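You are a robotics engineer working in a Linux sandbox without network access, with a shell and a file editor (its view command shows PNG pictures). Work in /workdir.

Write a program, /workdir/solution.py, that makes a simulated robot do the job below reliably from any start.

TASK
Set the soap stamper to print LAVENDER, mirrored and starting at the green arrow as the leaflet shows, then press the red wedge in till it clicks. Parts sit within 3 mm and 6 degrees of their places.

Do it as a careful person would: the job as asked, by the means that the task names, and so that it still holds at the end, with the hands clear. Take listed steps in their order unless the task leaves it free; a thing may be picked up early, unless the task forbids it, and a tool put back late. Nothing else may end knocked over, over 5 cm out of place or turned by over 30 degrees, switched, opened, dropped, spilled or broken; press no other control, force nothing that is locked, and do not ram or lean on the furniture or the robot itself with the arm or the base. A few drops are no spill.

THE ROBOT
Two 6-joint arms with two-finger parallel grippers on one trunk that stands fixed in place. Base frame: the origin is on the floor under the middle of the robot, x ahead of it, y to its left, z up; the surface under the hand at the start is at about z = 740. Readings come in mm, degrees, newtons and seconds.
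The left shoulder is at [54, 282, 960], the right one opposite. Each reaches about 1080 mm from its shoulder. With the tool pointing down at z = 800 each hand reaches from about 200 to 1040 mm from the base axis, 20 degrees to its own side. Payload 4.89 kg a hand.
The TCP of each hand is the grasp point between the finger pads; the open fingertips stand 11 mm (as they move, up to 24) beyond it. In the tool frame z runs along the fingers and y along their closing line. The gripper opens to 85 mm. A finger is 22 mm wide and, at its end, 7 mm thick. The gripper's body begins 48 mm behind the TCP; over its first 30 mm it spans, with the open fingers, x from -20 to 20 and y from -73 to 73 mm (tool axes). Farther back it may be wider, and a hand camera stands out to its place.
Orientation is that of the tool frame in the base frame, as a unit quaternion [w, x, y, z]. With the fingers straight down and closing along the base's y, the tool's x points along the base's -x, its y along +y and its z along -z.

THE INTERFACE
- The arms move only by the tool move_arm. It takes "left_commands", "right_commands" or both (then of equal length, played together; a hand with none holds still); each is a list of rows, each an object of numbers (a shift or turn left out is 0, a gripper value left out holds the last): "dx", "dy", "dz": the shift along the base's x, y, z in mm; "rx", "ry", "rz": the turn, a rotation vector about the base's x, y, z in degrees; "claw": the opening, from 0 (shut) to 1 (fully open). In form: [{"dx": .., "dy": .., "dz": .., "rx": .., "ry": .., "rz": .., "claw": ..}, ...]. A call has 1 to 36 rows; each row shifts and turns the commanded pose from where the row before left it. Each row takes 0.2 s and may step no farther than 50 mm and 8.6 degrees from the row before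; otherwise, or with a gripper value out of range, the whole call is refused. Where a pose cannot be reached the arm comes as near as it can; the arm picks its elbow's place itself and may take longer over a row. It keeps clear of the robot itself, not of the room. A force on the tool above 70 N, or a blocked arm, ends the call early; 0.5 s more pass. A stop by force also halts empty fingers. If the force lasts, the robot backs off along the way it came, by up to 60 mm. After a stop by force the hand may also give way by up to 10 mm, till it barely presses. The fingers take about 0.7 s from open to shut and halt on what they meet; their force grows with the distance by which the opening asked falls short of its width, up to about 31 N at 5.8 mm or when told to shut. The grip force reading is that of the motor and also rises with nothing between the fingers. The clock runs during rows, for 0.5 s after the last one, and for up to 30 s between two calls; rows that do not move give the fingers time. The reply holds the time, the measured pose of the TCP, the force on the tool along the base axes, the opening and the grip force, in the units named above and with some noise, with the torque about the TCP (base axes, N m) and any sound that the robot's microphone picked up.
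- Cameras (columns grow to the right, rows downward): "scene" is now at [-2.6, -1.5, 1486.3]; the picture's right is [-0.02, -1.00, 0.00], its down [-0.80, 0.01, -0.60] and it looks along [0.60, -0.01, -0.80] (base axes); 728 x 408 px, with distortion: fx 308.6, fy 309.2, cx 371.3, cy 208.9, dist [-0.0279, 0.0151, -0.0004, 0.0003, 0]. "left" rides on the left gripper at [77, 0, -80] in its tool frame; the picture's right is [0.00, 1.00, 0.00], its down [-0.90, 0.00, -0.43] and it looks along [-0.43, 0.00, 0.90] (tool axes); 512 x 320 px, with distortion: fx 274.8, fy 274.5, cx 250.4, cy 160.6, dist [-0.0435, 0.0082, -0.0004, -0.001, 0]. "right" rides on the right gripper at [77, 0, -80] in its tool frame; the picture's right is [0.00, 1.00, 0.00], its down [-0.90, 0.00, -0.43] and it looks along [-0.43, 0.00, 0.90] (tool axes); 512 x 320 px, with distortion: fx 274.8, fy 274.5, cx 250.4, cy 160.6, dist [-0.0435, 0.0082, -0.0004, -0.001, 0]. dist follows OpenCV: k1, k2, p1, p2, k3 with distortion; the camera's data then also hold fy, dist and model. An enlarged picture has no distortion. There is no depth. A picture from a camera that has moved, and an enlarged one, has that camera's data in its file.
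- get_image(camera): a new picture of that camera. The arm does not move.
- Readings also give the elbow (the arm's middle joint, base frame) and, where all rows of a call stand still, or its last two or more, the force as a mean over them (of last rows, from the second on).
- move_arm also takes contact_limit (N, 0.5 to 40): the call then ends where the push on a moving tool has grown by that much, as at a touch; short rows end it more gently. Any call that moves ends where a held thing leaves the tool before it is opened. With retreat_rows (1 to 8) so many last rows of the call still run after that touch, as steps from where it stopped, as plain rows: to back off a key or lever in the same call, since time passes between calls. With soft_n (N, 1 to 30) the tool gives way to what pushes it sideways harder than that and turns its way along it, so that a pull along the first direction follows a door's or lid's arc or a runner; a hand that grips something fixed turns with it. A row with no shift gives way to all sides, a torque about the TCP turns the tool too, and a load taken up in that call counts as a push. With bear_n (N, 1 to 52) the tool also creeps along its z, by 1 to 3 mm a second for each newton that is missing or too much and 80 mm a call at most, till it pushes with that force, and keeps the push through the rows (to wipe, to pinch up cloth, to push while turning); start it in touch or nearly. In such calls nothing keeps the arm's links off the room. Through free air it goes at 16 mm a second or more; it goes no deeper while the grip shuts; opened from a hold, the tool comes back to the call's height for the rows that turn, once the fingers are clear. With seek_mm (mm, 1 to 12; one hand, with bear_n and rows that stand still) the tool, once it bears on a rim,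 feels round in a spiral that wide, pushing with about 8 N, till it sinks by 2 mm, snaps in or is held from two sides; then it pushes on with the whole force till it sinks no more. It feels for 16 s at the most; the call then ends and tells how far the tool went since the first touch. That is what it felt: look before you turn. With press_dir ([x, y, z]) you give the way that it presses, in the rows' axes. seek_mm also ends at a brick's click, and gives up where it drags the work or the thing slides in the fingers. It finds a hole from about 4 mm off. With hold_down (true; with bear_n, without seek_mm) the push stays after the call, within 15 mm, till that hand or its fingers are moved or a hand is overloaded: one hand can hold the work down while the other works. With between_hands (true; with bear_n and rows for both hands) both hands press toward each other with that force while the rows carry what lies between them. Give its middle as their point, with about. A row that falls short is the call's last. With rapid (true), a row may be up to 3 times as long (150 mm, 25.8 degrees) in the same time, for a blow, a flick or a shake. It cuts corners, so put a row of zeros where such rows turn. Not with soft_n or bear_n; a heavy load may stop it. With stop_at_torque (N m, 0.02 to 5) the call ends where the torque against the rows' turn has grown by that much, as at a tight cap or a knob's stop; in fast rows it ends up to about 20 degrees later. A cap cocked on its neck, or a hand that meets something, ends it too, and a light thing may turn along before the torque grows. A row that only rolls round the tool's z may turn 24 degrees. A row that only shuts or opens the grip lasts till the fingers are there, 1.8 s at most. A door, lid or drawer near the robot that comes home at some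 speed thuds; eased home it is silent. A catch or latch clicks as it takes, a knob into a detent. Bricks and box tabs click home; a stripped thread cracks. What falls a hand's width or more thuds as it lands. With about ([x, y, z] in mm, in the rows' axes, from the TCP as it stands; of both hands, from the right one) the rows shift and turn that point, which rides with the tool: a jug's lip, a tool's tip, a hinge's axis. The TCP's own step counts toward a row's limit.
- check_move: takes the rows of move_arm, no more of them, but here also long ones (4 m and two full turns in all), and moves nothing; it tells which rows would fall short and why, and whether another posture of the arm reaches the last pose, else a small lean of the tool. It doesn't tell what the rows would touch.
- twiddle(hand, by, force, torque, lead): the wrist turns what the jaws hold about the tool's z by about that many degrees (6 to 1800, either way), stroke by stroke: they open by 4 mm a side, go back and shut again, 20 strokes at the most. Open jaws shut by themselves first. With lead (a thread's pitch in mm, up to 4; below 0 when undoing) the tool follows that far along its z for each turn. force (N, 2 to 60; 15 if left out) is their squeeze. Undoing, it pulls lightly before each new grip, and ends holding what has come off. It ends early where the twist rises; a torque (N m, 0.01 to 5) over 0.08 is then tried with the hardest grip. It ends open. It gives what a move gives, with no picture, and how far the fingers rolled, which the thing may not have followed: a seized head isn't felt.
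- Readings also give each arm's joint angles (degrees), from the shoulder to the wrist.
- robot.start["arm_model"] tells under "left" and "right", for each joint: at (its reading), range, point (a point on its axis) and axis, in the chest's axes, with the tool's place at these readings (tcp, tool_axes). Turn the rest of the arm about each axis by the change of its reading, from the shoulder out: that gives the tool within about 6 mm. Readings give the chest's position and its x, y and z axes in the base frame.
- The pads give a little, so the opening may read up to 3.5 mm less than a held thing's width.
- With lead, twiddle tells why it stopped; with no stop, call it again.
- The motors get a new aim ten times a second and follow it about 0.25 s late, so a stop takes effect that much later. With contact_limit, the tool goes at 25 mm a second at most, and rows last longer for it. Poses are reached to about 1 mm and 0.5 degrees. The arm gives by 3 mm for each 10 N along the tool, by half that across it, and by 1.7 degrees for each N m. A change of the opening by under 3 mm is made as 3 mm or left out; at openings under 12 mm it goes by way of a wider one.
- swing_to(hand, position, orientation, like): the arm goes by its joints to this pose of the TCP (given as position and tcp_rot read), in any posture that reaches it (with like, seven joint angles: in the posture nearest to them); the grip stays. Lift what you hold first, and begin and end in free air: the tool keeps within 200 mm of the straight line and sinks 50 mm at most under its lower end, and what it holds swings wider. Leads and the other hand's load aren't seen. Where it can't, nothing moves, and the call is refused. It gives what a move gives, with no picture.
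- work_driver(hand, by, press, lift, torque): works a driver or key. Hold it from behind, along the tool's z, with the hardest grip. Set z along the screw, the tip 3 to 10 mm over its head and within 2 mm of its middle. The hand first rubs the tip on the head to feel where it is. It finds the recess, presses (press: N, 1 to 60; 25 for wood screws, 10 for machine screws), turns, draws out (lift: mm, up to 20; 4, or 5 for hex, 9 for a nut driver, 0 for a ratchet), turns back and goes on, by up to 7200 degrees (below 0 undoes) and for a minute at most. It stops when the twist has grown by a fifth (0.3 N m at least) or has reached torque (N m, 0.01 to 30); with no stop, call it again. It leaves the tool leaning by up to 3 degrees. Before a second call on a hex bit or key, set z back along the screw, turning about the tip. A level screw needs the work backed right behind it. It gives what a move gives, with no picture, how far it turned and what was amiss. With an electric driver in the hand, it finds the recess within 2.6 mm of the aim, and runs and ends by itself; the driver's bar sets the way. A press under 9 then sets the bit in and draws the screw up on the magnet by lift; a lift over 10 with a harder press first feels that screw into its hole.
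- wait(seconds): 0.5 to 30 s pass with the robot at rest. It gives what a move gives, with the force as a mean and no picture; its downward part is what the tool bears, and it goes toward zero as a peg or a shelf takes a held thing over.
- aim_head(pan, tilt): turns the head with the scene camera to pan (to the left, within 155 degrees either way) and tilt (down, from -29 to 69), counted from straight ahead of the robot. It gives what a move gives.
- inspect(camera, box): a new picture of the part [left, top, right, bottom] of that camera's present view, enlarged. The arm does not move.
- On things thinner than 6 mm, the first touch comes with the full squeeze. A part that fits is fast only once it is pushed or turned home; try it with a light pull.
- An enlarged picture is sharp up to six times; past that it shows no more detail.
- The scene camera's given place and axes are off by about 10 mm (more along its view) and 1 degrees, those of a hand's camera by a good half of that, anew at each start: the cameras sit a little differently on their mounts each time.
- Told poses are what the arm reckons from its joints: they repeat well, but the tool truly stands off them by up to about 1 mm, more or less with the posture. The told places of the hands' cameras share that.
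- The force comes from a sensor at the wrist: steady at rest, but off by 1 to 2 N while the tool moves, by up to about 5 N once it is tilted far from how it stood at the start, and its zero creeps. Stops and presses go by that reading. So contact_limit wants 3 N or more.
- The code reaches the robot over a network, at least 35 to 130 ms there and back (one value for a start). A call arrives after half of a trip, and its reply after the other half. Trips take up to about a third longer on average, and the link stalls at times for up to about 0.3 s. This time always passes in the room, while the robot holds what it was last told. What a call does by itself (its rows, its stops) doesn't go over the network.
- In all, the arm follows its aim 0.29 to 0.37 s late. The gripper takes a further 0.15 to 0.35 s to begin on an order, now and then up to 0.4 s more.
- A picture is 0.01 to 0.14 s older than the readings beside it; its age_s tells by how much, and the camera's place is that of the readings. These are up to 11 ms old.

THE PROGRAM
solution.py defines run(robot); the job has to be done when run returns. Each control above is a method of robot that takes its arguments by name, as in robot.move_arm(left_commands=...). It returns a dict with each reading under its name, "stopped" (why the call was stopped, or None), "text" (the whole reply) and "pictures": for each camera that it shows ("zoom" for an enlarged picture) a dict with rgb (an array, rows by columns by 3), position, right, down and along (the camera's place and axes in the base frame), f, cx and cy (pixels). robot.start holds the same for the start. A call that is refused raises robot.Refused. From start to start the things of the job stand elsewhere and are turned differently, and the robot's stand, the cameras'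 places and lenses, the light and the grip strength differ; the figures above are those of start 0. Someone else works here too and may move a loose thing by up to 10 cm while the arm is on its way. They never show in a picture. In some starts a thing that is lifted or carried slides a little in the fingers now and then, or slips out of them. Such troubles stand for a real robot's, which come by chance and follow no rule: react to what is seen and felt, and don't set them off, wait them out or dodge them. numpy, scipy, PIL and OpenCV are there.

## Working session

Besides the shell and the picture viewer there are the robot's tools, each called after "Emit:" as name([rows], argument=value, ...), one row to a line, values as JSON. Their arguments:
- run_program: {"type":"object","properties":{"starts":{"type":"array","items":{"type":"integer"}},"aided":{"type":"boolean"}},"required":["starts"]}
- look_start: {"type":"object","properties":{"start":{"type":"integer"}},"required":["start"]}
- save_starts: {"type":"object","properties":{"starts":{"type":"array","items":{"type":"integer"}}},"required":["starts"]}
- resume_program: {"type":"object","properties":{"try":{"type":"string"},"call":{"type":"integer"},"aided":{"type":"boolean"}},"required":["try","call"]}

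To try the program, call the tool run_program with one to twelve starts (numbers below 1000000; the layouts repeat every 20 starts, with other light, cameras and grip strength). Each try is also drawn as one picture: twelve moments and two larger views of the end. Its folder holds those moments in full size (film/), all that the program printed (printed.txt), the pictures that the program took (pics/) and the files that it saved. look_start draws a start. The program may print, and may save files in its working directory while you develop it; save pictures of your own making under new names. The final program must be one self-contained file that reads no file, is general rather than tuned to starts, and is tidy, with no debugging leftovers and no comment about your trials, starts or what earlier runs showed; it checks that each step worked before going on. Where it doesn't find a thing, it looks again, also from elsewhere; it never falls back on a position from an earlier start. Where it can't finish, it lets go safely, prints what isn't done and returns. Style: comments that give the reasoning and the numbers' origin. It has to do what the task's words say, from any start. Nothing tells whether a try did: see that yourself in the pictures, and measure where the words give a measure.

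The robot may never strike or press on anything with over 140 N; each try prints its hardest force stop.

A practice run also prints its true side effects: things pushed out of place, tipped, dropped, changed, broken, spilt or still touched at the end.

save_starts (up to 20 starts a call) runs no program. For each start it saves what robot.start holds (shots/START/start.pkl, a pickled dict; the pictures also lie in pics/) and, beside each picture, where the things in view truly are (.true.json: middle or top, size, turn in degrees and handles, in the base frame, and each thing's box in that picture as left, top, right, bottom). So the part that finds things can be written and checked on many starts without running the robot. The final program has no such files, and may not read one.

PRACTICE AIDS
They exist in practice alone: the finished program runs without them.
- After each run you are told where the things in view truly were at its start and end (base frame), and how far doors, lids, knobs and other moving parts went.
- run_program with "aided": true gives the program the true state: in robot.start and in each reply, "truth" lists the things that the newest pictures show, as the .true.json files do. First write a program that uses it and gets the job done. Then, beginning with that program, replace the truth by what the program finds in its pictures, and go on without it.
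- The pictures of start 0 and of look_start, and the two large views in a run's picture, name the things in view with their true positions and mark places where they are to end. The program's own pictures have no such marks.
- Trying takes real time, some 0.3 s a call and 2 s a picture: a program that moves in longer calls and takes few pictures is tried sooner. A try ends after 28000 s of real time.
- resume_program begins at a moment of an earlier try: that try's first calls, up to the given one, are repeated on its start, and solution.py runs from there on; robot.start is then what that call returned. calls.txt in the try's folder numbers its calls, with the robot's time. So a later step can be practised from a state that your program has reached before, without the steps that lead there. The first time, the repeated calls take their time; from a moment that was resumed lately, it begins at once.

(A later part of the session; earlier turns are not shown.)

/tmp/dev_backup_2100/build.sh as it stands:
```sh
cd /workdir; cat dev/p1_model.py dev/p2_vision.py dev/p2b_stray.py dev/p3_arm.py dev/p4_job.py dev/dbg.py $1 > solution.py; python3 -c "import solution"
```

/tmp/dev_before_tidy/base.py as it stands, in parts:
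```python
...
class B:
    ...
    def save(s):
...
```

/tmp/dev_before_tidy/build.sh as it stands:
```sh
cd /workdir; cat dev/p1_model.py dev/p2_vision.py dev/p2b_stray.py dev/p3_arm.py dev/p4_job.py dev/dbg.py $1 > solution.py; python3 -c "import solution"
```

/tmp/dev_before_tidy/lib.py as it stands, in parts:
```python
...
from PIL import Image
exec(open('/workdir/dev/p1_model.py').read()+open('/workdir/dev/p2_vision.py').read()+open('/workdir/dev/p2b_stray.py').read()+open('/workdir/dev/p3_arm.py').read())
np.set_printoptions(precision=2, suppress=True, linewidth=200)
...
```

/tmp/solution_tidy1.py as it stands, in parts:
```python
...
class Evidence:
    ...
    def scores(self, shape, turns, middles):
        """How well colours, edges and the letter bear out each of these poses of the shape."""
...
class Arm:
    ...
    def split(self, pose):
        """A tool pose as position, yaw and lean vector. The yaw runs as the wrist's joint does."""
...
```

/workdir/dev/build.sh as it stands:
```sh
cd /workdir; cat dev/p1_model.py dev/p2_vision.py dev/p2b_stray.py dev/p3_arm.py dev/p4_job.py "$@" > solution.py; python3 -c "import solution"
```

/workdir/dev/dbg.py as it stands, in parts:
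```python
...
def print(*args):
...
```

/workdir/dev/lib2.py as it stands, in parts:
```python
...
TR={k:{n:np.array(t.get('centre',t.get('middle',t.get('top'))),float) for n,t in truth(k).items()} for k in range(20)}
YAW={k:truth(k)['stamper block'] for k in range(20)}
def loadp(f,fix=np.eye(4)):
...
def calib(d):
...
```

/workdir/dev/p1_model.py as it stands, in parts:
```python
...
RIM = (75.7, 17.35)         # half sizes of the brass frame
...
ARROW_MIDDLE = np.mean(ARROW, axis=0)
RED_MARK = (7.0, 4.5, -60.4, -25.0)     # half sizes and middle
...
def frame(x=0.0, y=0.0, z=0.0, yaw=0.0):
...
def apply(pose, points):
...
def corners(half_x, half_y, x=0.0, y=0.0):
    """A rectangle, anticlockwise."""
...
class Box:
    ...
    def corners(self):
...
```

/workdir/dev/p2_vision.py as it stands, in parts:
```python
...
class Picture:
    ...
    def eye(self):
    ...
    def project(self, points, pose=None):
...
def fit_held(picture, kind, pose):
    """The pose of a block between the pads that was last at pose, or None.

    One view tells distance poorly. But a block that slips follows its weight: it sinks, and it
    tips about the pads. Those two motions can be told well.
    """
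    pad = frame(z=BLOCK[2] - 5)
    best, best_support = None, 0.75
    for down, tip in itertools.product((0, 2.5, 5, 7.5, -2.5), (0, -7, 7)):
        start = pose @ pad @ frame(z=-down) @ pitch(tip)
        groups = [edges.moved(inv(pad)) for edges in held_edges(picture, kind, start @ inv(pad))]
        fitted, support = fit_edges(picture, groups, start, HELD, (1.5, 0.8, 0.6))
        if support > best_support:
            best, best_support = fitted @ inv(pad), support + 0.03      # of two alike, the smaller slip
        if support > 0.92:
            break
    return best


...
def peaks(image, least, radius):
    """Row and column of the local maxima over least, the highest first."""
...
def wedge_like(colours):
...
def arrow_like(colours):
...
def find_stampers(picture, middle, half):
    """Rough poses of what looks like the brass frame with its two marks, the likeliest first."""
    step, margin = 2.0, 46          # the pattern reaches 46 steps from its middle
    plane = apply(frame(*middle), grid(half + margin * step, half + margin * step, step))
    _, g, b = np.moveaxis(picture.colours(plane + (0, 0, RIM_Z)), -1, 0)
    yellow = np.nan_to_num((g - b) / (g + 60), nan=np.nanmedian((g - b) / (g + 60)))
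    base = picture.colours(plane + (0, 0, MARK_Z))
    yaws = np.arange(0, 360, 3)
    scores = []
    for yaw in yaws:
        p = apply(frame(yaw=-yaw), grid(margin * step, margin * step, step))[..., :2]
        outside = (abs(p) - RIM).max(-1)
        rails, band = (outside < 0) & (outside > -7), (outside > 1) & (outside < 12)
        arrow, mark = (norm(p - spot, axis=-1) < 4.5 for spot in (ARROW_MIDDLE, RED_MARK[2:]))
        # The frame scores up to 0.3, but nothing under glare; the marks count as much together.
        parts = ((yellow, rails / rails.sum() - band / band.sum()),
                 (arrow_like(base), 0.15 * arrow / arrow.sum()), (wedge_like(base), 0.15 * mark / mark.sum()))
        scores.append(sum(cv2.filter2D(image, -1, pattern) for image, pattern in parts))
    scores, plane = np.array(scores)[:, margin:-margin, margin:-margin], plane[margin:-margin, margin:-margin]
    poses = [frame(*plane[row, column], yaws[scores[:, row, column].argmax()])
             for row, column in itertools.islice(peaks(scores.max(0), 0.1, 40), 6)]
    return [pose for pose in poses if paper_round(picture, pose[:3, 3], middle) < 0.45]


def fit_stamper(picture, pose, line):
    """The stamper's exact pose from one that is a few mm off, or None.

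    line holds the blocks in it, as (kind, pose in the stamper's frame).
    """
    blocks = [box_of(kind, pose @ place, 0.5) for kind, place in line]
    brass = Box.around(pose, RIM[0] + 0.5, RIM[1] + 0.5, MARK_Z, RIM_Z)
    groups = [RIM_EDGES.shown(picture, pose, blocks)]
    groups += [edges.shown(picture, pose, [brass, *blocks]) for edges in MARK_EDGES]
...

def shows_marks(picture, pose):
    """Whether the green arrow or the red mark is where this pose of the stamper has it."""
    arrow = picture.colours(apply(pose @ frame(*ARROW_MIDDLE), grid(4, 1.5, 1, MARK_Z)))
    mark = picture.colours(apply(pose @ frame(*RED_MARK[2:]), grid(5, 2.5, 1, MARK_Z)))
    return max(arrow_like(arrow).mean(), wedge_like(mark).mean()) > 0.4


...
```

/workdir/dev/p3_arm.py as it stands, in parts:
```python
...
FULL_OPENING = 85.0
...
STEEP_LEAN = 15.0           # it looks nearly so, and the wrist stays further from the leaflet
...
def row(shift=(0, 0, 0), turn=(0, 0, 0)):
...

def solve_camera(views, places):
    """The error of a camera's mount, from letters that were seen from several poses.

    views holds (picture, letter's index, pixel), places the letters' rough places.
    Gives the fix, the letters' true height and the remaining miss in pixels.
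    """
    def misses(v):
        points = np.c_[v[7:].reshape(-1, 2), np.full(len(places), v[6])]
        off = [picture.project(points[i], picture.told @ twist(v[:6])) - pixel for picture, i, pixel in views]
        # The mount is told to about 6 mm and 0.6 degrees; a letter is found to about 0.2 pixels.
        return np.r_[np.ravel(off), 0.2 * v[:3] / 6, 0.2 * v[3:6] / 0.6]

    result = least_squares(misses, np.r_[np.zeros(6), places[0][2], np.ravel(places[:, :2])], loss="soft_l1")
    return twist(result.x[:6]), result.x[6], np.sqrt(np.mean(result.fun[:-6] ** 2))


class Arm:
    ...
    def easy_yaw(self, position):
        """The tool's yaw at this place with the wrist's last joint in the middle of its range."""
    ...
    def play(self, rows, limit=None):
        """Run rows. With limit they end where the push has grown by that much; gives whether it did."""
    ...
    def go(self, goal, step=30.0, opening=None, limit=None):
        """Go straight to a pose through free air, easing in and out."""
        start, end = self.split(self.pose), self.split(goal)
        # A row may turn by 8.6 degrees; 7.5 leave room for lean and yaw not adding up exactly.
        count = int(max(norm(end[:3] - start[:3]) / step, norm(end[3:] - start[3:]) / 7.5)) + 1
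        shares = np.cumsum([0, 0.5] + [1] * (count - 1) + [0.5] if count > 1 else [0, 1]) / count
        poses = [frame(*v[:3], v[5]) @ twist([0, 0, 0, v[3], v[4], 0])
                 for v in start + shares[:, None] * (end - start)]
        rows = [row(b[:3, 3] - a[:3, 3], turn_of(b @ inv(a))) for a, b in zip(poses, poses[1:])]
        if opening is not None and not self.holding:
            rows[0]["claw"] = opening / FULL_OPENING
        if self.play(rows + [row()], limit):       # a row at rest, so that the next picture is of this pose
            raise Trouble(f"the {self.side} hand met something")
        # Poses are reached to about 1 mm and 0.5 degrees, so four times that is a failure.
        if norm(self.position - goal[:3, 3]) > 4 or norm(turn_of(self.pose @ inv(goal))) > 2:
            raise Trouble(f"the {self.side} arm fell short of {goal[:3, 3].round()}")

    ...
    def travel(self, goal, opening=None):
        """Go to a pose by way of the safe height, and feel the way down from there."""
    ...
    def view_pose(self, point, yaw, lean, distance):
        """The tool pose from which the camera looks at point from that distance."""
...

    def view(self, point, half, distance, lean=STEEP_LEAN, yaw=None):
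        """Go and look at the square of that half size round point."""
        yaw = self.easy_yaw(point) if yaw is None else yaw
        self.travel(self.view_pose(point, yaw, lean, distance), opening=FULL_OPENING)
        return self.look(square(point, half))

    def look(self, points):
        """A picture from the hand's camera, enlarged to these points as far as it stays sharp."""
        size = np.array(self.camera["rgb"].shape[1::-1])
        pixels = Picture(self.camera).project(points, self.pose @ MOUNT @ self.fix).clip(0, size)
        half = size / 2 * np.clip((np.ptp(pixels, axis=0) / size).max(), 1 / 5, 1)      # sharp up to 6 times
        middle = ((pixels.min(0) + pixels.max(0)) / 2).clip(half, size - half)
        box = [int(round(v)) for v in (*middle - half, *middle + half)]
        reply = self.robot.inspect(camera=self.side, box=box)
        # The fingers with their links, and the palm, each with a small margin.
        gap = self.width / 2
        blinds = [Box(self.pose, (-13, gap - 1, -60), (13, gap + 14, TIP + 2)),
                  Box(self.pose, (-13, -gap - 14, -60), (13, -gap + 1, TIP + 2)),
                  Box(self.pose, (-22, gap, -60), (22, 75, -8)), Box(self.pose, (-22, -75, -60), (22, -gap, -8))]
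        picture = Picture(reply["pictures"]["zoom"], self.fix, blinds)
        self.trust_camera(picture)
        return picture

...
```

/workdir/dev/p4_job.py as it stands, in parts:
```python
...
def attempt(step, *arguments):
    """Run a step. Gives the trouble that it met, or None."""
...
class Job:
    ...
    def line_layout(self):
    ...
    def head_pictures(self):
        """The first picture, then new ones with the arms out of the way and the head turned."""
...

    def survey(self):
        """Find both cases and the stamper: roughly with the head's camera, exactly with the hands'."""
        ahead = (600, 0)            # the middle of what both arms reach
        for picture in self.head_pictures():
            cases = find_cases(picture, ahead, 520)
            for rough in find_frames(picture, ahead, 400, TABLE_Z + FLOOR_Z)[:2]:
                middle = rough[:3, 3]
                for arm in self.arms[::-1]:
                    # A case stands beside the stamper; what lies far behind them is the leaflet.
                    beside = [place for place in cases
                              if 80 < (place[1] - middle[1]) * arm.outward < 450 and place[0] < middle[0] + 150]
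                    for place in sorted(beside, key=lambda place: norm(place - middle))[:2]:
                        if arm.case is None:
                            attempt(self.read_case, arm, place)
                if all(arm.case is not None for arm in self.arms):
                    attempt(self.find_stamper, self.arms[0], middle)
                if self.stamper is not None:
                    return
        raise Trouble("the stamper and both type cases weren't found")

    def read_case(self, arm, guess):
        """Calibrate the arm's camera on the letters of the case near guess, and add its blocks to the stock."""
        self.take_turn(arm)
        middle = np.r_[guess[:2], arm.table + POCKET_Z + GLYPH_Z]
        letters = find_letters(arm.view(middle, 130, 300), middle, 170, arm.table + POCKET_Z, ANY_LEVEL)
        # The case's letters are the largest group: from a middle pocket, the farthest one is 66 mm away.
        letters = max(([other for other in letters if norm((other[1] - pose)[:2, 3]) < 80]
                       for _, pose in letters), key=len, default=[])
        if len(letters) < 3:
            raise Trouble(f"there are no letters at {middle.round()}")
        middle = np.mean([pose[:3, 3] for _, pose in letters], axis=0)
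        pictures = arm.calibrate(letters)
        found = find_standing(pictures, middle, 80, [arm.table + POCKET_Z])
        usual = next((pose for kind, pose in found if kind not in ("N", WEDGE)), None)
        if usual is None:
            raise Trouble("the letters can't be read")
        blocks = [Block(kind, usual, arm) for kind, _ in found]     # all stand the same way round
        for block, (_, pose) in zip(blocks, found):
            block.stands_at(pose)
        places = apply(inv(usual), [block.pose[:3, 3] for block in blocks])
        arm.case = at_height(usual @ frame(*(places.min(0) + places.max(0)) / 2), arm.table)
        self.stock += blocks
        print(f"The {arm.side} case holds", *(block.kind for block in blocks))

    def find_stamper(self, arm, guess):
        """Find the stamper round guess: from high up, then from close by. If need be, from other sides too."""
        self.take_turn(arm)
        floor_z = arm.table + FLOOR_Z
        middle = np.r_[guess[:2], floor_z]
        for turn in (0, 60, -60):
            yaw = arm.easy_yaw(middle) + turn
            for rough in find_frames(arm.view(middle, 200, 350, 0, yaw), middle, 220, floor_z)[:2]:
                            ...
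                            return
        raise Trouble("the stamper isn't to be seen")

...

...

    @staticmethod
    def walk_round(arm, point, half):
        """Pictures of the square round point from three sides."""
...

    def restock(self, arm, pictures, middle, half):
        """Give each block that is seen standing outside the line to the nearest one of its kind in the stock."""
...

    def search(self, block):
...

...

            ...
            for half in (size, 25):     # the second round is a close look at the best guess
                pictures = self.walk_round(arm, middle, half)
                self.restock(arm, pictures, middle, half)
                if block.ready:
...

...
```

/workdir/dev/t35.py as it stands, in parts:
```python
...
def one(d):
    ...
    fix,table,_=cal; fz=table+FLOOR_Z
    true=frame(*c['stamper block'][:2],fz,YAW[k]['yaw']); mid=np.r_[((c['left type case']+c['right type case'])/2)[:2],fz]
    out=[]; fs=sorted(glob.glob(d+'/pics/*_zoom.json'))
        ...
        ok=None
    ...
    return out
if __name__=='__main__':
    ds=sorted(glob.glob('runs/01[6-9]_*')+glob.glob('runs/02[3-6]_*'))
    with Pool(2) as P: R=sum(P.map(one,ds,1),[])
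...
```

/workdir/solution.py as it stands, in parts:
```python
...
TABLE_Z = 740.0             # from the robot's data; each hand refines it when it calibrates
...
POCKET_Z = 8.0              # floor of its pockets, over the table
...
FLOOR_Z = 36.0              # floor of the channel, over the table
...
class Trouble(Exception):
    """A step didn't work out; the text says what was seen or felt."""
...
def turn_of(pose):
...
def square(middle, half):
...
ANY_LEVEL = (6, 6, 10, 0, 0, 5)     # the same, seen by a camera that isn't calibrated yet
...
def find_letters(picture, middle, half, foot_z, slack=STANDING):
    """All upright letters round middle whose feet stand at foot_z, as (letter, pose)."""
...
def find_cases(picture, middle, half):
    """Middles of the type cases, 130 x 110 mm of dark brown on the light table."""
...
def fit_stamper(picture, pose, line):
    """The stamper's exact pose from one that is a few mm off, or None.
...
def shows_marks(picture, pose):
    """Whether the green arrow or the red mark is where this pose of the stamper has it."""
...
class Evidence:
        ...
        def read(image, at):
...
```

```bash
cd /workdir && python3 - <<'E'
p='dev/p4_job.py'
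s=open(p).read()
a=s.index("    def survey(self):"); b=s.index("    def read_case(")
s=s[:a]+'''    def view(self, arm, point, half, distance, lean, turn=0.0):
        """Go and look at the square of that half size round point, with the wrist turned by that much."""
        aim = point.copy()
        if all(other.case is not None for other in self.arms):      # keep off the leaflet behind the cases
            aim[0] = min(aim[0], max(other.case[0, 3] for other in self.arms) + 40)
        arm.travel(arm.view_pose(aim, arm.easy_yaw(aim) + turn, lean, distance), opening=FULL_OPENING)
        return arm.look(square(point, half))

    def find_both_cases(self):
        """Find the cases roughly with the head's camera, and read them with the hands'."""
        ahead = np.array([600, 0, TABLE_Z])         # the middle of what both arms reach
        for picture in self.head_pictures():
            for arm, place in zip(self.arms, find_cases(picture, ahead, 520) or ()):
                if arm.case is None:
                    attempt(self.read_case, arm, place)
            if all(arm.case is not None for arm in self.arms):
                return
        raise Trouble("the two type cases weren't found")

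    def survey(self):
        """Find both cases, and then the stamper between them: with the hand that is there, or else the other."""
        self.find_both_cases()
        between = np.mean([arm.case[:3, 3] for arm in self.arms], axis=0)
        if attempt(self.find_stamper, self.arms[1], between):
            self.find_stamper(self.arms[0], between)

'''+s[b:]
old='''        letters = find_letters(arm.view(middle, 130, 300), middle, 170, arm.table + POCKET_Z, ANY_LEVEL)'''
new='''        picture = self.view(arm, middle, 130, 300, STEEP_LEAN)
        letters = find_letters(picture, middle, 170, arm.table + POCKET_Z, ANY_LEVEL)'''
assert old in s; s=s.replace(old,new)
a=s.index("        floor_z = arm.table + FLOOR_Z\n        middle = np.r_[guess[:2], floor_z]"); b=s.index('''        raise Trouble("the stamper isn't to be seen")''')
s=s[:a]+'''        middle = np.r_[guess[:2], arm.table + FLOOR_Z]
        for turn in (0, 60, -60):
            for rough in find_stampers(self.view(arm, middle, 200, 350, 0, turn), middle, 160)[:2]:
                picture = self.view(arm, rough[:3, 3], 105, 220, STEEP_LEAN, turn)
                for closer in find_stampers(picture, rough[:3, 3], 100)[:1]:
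                    pose = fit_stamper(picture, closer, self.line_layout())
                    if pose is not None and shows_marks(picture, pose):     # only they tell the ends apart
                        self.stamper = pose
                        return
'''+s[b:]
a=s.index("    @staticmethod\n    def walk_round("); b=s.index("    def restock(")
s=s[:a]+s[b:]
old="                pictures = self.walk_round(arm, middle, half)\n"
new="                pictures = [self.view(arm, middle, half, 300, 0, turn) for turn in (120, 0, -120)]\n"
assert old in s; s=s.replace(old,new)
open(p,'w').write(s)

p='dev/p3_arm.py'
s=open(p).read()
a=s.index("    def view(self, point, half"); b=s.index("    def look(self, points):")
s=s[:a]+s[b:]
old='''        rows = [row(b[:3, 3] - a[:3, 3], turn_of(b @ inv(a))) for a, b in zip(poses, poses[1:])]
        if opening'''
new='''        rows = rows_along(poses)
        if opening'''
assert old in s; s=s.replace(old,new)
old='''            raise Trouble(f"the {self.side} arm fell short'''
new='''            self.play(rows_along(poses[::-1]))      # later rows would start from the pose that is out of reach
            raise Trouble(f"the {self.side} arm fell short'''
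assert old in s; s=s.replace(old,new)
old='''def solve_camera('''
new='''def rows_along(poses):
    """Rows through these poses, and one at rest, so that the next picture is of the last pose."""
    return [row(b[:3, 3] - a[:3, 3], turn_of(b @ inv(a))) for a, b in zip(poses, poses[1:])] + [row()]


def solve_camera('''
s=s.replace(old,new)
old="        if self.play(rows + [row()], limit):       # a row at rest, so that the next picture is of this pose\n"
assert old in s; s=s.replace(old,"        if self.play(rows, limit):\n")
open(p,'w').write(s)
E
sh dev/build.sh; awk 'length>120' solution.py; grep -n "\.view(\|walk_round\|find_frames\|on_paper\|ring_round" solution.py
```

```text
1159:        picture = self.view(arm, middle, 130, 300, STEEP_LEAN)
1185:            for rough in find_stampers(self.view(arm, middle, 200, 350, 0, turn), middle, 160)[:2]:
1186:                picture = self.view(arm, rough[:3, 3], 105, 220, STEEP_LEAN, turn)
1408:                pictures = [self.view(arm, middle, half, 300, 0, turn) for turn in (120, 0, -120)]
```

```bash
cat /tmp/bash_jobs.1000/f59de3cdfc62/stdout | cut -c1-200 | tail -n 30; tail -n 5 /tmp/bash_jobs.1000/f59de3cdfc62/stderr
```

```text
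28
228 176 time 1.6
('016_start22', 78, True, [(26.0, 1), (100.2, 91), (55.8, 77), (119.8, 175), (214.9, 124), (174.2, 106)], None, np.float64(0.0), -0.03, 1.3)
('016_start33', 78, True, [(30.2, 1), (103.6, 82), (133.5, 176), (97.6, 107), (219.1, 46)], None, np.float64(0.0), -0.14, 1.3)
('019_start17', 68, True, [(157.8, 100), (173.5, 19), (4.3, 1)], None, np.float64(0.0), -0.07, 1.4)
('019_start17', 80, True, [(158.5, 103), (173.5, 16), (4.3, 1)], None, np.float64(0.0), -0.07, 1.3)
('019_start6', 76, True, [(170.0, 103), (154.3, 19), (1.6, 2)], None, np.float64(0.0), -0.02, 1.3)
('019_start6', 87, True, [(194.9, 112), (154.3, 19), (1.6, 2)], None, np.float64(0.0), -0.03, 1.3)
('019_start6', 121, True, [(154.0, 19), (1.6, 2)], None, np.float64(0.0), -0.05, 1.3)
('019_start8', 144, True, [(149.9, 31), (2.5, 1), (217.6, 5)], None, np.float64(0.0), -0.01, 1.3)
('019_start8', 157, True, [(150.2, 31), (3.5, 1), (217.6, 5)], None, np.float64(0.0), 0.0, 1.3)
('019_start8', 181, True, [(139.2, 134), (148.2, 31), (148.1, 38), (2.5, 1), (217.6, 5)], None, np.float64(0.0), -0.03, 1.3)
('019_start8', 197, True, [(148.2, 31), (2.5, 1)], None, np.float64(0.0), -0.03, 1.3)
('019_start8', 207, True, [(149.9, 31), (2.5, 1), (217.6, 5)], None, np.float64(0.0), 0.0, 1.3)
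('019_start8', 235, True, [(32.8, 4), (130.8, 115), (149.9, 31), (69.2, 80), (217.6, 5)], None, np.float64(0.0), -0.01, 1.2)
('025_start1008', 13, False, [(1.0, 1)], False, np.float64(0.01), 0.25, 0.9)
paper [0.   0.04 0.17] green [0.16 0.22 0.26 0.34]
extra candidates [  0   0   6  16  15  21 118]
```

```bash
cd /workdir && cat > /tmp/t.py <<'E'
exec(open('/workdir/dev/lib2.py').read())
ims=[]
for n,i in (('016_start22',78),('019_start17',68),('019_start6',76),('019_start8',181),('019_start8',235),('025_start1008',13)):
    d='runs/'+n; k=int(d.split('start')[1])%20; c=TR[k]; fix,table,_=calib(d); fz=table+FLOOR_Z
    p=loadp(sorted(glob.glob(d+'/pics/*_zoom.json'))[i],fix if i==13 else np.eye(4)); mid=np.r_[((c['left type case']+c['right type case'])/2)[:2],fz]
    cs=find_stampers(p,mid,160); im=p.rgb.astype(np.uint8).copy()
    if i==13:
        fit=fit_stamper(p,cs[0],[]); print(fit is not None and (shows_marks(p,fit),shows_marks(p,fit@frame(yaw=180))))
    for j,x in enumerate(cs[:2]):
        col=(255,0,0) if j==0 else (0,0,255)
        cv2.polylines(im,[p.project(apply(x,[(*q,10) for q in corners(*RIM)])).astype(np.int32)],True,col,1)
        for q,cc in((ARROW_MIDDLE,(0,255,0)),(RED_MARK[2:],(255,0,255))): cv2.circle(im,tuple(p.project(apply(x,(*q,-5))).astype(int).tolist()),5,cc,1)
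    ims.append(cv2.resize(im,(512,320)))
Image.fromarray(np.vstack([np.hstack(ims[i:i+3]) for i in (0,3)])).save('/tmp/v.png')
E
python3 /tmp/t.py
```

```text
False
```

View /tmp/v.png

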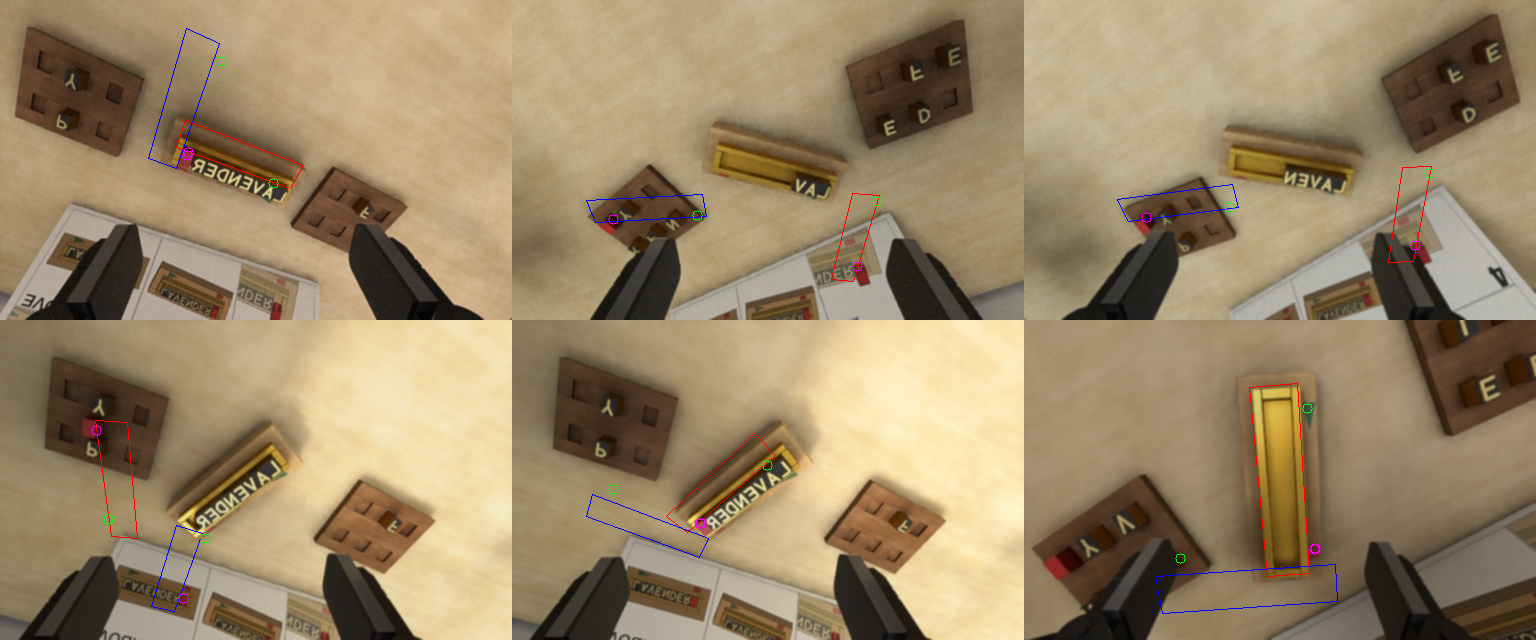

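```bash
cd /workdir && python3 - <<'E'
p='dev/p2_vision.py'
s=open(p).read()
a=s.index("        # The frame scores up to 0.3, but nothing under glare"); b=s.index("    scores, plane = np.array(scores)")
s=s[:a]+'''        brass, green, red = (cv2.filter2D(image, -1, pattern) for image, pattern in (
            (yellow, rails / rails.sum() - band / band.sum()),
            (arrow_like(base), arrow / arrow.sum()), (wedge_like(base), mark / mark.sum())))
        # The frame scores up to 0.3, and the marks as much; glare can hide the one, and letters the other.
        scores.append(brass + 0.15 * green * (1 + red))     # red alone may be the wedge
'''+s[b:]
s=s.replace("peaks(scores.max(0), 0.1, 40), 6)]","peaks(scores.max(0), 0.06, 40), 6)]")
open(p,'w').write(s)
E
cat > dev/t36.py <<'E'
exec(open('/workdir/dev/lib2.py').read())
src=open('/workdir/dev/p2_vision.py').read(); src=src[src.index('def fit_stamper'):src.index('def shows_marks')]
exec(src.replace("        if support > best_support:","        LOG.append((round(float(good[across].mean()),2),round(float(good[~across].mean()),2),round(float(norm((fitted-TRUE[0])[:2,3])),1),[round(float((c&(abs(s)<0.5)).mean()),2) for s,c in found]))\n        if support > best_support:"))
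LOG=[]; TRUE=[None]
def one(d):
    k=int(d.split('start')[1])%20; c=TR[k]; cal=calib(d)
    if cal is None or cal[2]>0.5 or d.endswith('2018'): return []
    fix,table,_=cal; fz=table+FLOOR_Z
    true=TRUE[0]=frame(*c['stamper block'][:2],fz,YAW[k]['yaw'])
    p=loadp(sorted(glob.glob(d+'/pics/*_zoom.json'))[13],fix); c_=find_stampers(p,true[:3,3]+(6,-5,0),100)
    LOG.clear(); fit=fit_stamper(p,c_[0],[])
    return [(max(min(l[:2]) for l in LOG),d[5:],round(float(norm((c_[0]-true)[:2,3])),1),list(LOG))]
if __name__=='__main__':
    ds=sorted(glob.glob('runs/01[6-9]_*')+glob.glob('runs/02[3-6]_*'))
    with Pool(2) as P: R=sorted(sum(P.map(one,ds,1),[]))
    print([r[0] for r in R])
    for r in R[:4]: print(r)
E
OMP_NUM_THREADS=1 python3 dev/t36.py; OMP_NUM_THREADS=1 python3 dev/t35.py | cut -c1-170 | awk 'NR<=14 || /paper|extra/'
```

```text
[0.65, 0.68, 0.69, 0.7, 0.71, 0.72, 0.73, 0.74, 0.74, 0.74, 0.75, 0.76, 0.77, 0.77, 0.78, 0.78, 0.79, 0.8, 0.85, 0.86, 0.86, 0.87, 0.87, 0.87, 0.88, 0.89, 0.89, 0.89, 0.89, 0.9, 0.9, 0.91, 0.91, 0.91, 0.92, 0.92, 0.92, 0.92, 0.93, 0.93, 0.93, 0.93, 0.93, 0.94, 0.94, 0.94, 0.94, 0.95, 0.96, 0.96, 0.97, 0.99]
(0.65, '025_start1008', 1.0, [(0.65, 0.92, 0.9, [0.9, 0.87, 0.3]), (0.65, 0.92, 0.9, [0.9, 0.87, 0.28]), (0.65, 0.92, 0.9, [0.91, 0.89, 0.24]), (0.16, 0.85, 8.8, [0.81, 0.0, 0.07]), (0.64, 0.92, 0.9, [0.91, 0.87, 0.22])])
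(0.68, '024_start46', 2.2, [(0.67, 0.94, 1.8, [0.85, 0.86, 1.0]), (0.65, 0.94, 1.8, [0.85, 0.83, 0.97]), (0.68, 0.94, 1.8, [0.85, 0.9, 1.0]), (0.66, 0.95, 1.8, [0.86, 0.86, 0.97]), (0.19, 0.85, 9.0, [0.77, 0.07, 0.1])])
(0.69, '025_start1001', 1.0, [(0.69, 0.96, 1.0, [0.89, 0.82, 0.89]), (0.69, 0.97, 1.1, [0.89, 0.8, 0.91]), (0.67, 0.97, 1.0, [0.89, 0.78, 0.91]), (0.69, 0.97, 1.1, [0.89, 0.8, 0.91]), (0.17, 0.86, 8.4, [0.81, 0.0, 0.15])])
(0.7, '018_start1', 1.0, [(0.7, 0.88, 1.2, [0.81, 0.84, 0.91]), (0.7, 0.88, 1.2, [0.81, 0.84, 0.91]), (0.7, 0.87, 1.2, [0.81, 0.84, 0.91]), (0.7, 0.88, 1.2, [0.81, 0.84, 0.91]), (0.16, 0.79, 8.6, [0.74, 0.0, 0.17])])
228 176 time 1.7
('016_start33', 78, True, [(31.1, 1)], None, np.float64(0.0), -0.14, 1.5)
('025_start1008', 13, False, [(1.0, 1)], False, np.float64(0.01), 0.25, 1.0)
paper [0.   0.04 0.17] green [0.16 0.22 0.26 0.34]
extra candidates [  0   7  10  17  22 111   9]
```

```bash
cd /workdir && wc -l dev/p*.py && cat dev/build.sh && cat dev/p1_model.py
```

```text
  178 dev/p1_model.py
  432 dev/p2_vision.py
  152 dev/p2b_stray.py
  263 dev/p3_arm.py
  566 dev/p4_job.py
 1591 total
cd /workdir; cat dev/p1_model.py dev/p2_vision.py dev/p2b_stray.py dev/p3_arm.py dev/p4_job.py "$@" > solution.py; python3 -c "import solution"
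"""Set the soap stamper to print LAVENDER and lock the line with the red wedge.

The head camera finds the stamper and the two type cases. Each hand then calibrates its
own camera on the letters of its case and reads them. Block by block, a hand grips the
block, measures how it sits in the fingers, lowers it into the channel, slides it up to
its neighbour and checks the line from above. The wedge goes last and is pressed home.

Lengths are in mm, angles in degrees, forces in N. A pose is a 4 x 4 matrix in the base frame.
"""
import itertools

import cv2
import numpy as np
from numpy.linalg import inv, norm
from scipy.optimize import least_squares
from scipy.spatial.transform import Rotation

# ------------------------------------------------------------------ the parts

WORD = "LAVENDER"
WEDGE = "wedge"
LINE = (*WORD, WEDGE)
TABLE_Z = 740.0             # from the robot's data; each hand refines it when it calibrates

# Sizes of the parts, measured in close-ups from calibrated hand cameras.
# A block's frame lies in the middle of its foot: x along the line, y toward the letter's head.
BLOCK = np.array([15.0, 20.0, 24.4])
WEDGE_SIZE = np.array([13.7, 20.0, 23.0])
GLYPH_Z = 26.4              # the letter stands 2 mm proud of the block's dark face
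BRASS_SIDE = (2.4, 24.0)    # a block's upright side, between its tapered foot and its dark face
TAPER = 2.0                 # the sole is this much smaller all round
WEDGE_FOOT = 6.0            # height of the wedge's taper
CASE = (65.0, 55.0, 13.0)   # a type case's half sizes and height
POCKET_Z = 8.0              # floor of its pockets, over the table
# The stamper's frame lies in the middle of the channel's floor, turned like the blocks in it.
# As on the leaflet, the line starts at +x, and the arrow lies on the side of the letters' feet.
FLOOR_Z = 36.0              # floor of the channel, over the table
RIM_Z = 10.0
RIM = (75.7, 17.35)         # half sizes of the brass frame
CHANNEL = (67.7, 10.4)      # half sizes of the room inside it
BASE = (90.0, 32.0)         # half sizes of the wooden base
MARK_Z = -5.0               # its top, which bears both marks
ARROW = [(43.8, -25.0), (65.8, -30.5), (65.8, -19.5)]
ARROW_MIDDLE = np.mean(ARROW, axis=0)
RED_MARK = (7.0, 4.5, -60.4, -25.0)     # half sizes and middle

# Centre lines of the mirrored letters' round-ended strokes. F, P and Y aren't in the word,
# but have to be known so that they aren't taken for E, R and V.
GX, GY, STROKE_RADIUS = 4.6, 6.9, 1.2
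STROKES = {
    "A": [[(-GX, -GY), (0, GY), (GX, -GY)], [(-3.2, -2.76), (3.2, -2.76)]],
    "D": [[(GX, GY), (-0.45, GY), (-GX, 3.1), (-GX, -3.1), (-0.45, -GY), (GX, -GY), (GX, GY)]],
    "E": [[(-GX, GY), (GX, GY), (GX, -GY), (-GX, -GY)], [(GX, 0), (-2.76, 0)]],
    "F": [[(-GX, GY), (GX, GY), (GX, -GY)], [(GX, 0), (-2.76, 0)]],
    "L": [[(GX, GY), (GX, -GY), (-GX, -GY)]],
    "N": [[(GX, -GY), (GX, GY), (-GX, -GY), (-GX, GY)]],
    "P": [[(GX, -GY), (GX, GY), (-1.85, GY), (-GX, 3.1), (-1.85, -0.7), (GX, -0.7)]],
    "R": [[(GX, -GY), (GX, GY), (-1.85, GY), (-GX, 3.2), (-1.85, -0.5), (GX, -0.5)],
          [(0, -0.5), (-GX, -GY)]],
    "V": [[(-GX, GY), (0, -GY), (GX, GY)]],
    "Y": [[(-GX, GY), (0, -0.28), (GX, GY)], [(0, -0.28), (0, -GY)]],
}

# Weights of red, green and blue under which a surface stands out from what lies round it.
CREAM, BRASS, RED, GREEN = (0, 1, 0), (0.5, 0.5, -1), (1, -1, 0), (-1, 0.7, 0)


def size_of(kind):
    return WEDGE_SIZE if kind == WEDGE else BLOCK


def top_of(kind):
    return WEDGE_SIZE[2] if kind == WEDGE else GLYPH_Z


def slot_x(index):
    """Middle of a letter in a line that is packed tight against the arrow's end."""
    return CHANNEL[0] - BLOCK[0] * (index + 0.5)


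class Trouble(Exception):
    """A step didn't work out; the text says what was seen or felt."""


class Dropped(Trouble):
    """The fingers have lost what they held."""


# ------------------------------------------------------------------ geometry

def twist(v):
    """The pose for a shift v[:3] and a rotation vector v[3:]."""
    pose = np.eye(4)
    pose[:3, :3] = Rotation.from_rotvec(np.array(v[3:6], float), degrees=True).as_matrix()
    pose[:3, 3] = v[:3]
    return pose


def frame(x=0.0, y=0.0, z=0.0, yaw=0.0):
    return twist([x, y, z, 0, 0, yaw])


def pitch(angle):
    return twist([0, 0, 0, 0, angle, 0])


def turn_of(pose):
    return Rotation.from_matrix(pose[:3, :3]).as_rotvec(degrees=True)


def yaw_of(pose):
    return np.degrees(np.arctan2(pose[1, 0] - pose[0, 1], pose[0, 0] + pose[1, 1]))


def wrap(angle):
    return (angle + 180) % 360 - 180


def apply(pose, points):
    return np.asarray(points, float) @ pose[:3, :3].T + pose[:3, 3]


def at_height(pose, z):
    pose = pose.copy()
    pose[2, 3] = z
    return pose


def grid(half_x, half_y, step, z=0.0):
    x, y = np.meshgrid(*(step * np.arange(-round(h / step), round(h / step) + 1) for h in (half_x, half_y)))
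    return np.dstack([x, y, np.full(x.shape, float(z))])


def corners(half_x, half_y, x=0.0, y=0.0):
    """A rectangle, anticlockwise."""
    return [(x + i * half_x, y + j * half_y) for i, j in ((-1, -1), (1, -1), (1, 1), (-1, 1))]


class Box:
    """A solid that can hide things from a camera."""

    def __init__(self, pose, low, high):
        self.pose, self.low, self.high = pose, np.array(low, float), np.array(high, float)

    @staticmethod
    def around(pose, half_x, half_y, bottom, top):
        return Box(pose, (-half_x, -half_y, bottom), (half_x, half_y, top))

    def corners(self):
        return apply(self.pose, [(x, y, z) for x in (self.low[0], self.high[0])
                                 for y in (self.low[1], self.high[1]) for z in (self.low[2], self.high[2])])

    def top_under(self, points):
        """The height of the top under each point, for a box that stands level; 0 beside it."""
        p = apply(inv(self.pose), points)[..., :2]
        return ((p > self.low[:2]) & (p < self.high[:2])).all(-1) * (self.pose[2, 3] + self.high[2])

    def hides(self, eye, points):
        eye = apply(inv(self.pose), eye)
        way = apply(inv(self.pose), points) - eye + 1e-9
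        a, b = (self.low - eye) / way, (self.high - eye) / way
        enters, leaves = np.minimum(a, b).max(-1), np.maximum(a, b).min(-1)
        return (enters < leaves) & (enters < 1) & (leaves > 0)


def middle_of(kind, pose):
    return apply(pose, (0, 0, size_of(kind)[2] / 2))


def square(middle, half):
    return Box.around(frame(*middle), half, half, 0, 0).corners()


def box_of(kind, pose, margin=0.0):
    x, y, _ = size_of(kind)
    return Box.around(pose, x / 2 + margin, y / 2 + margin, -margin, top_of(kind) + margin)
```

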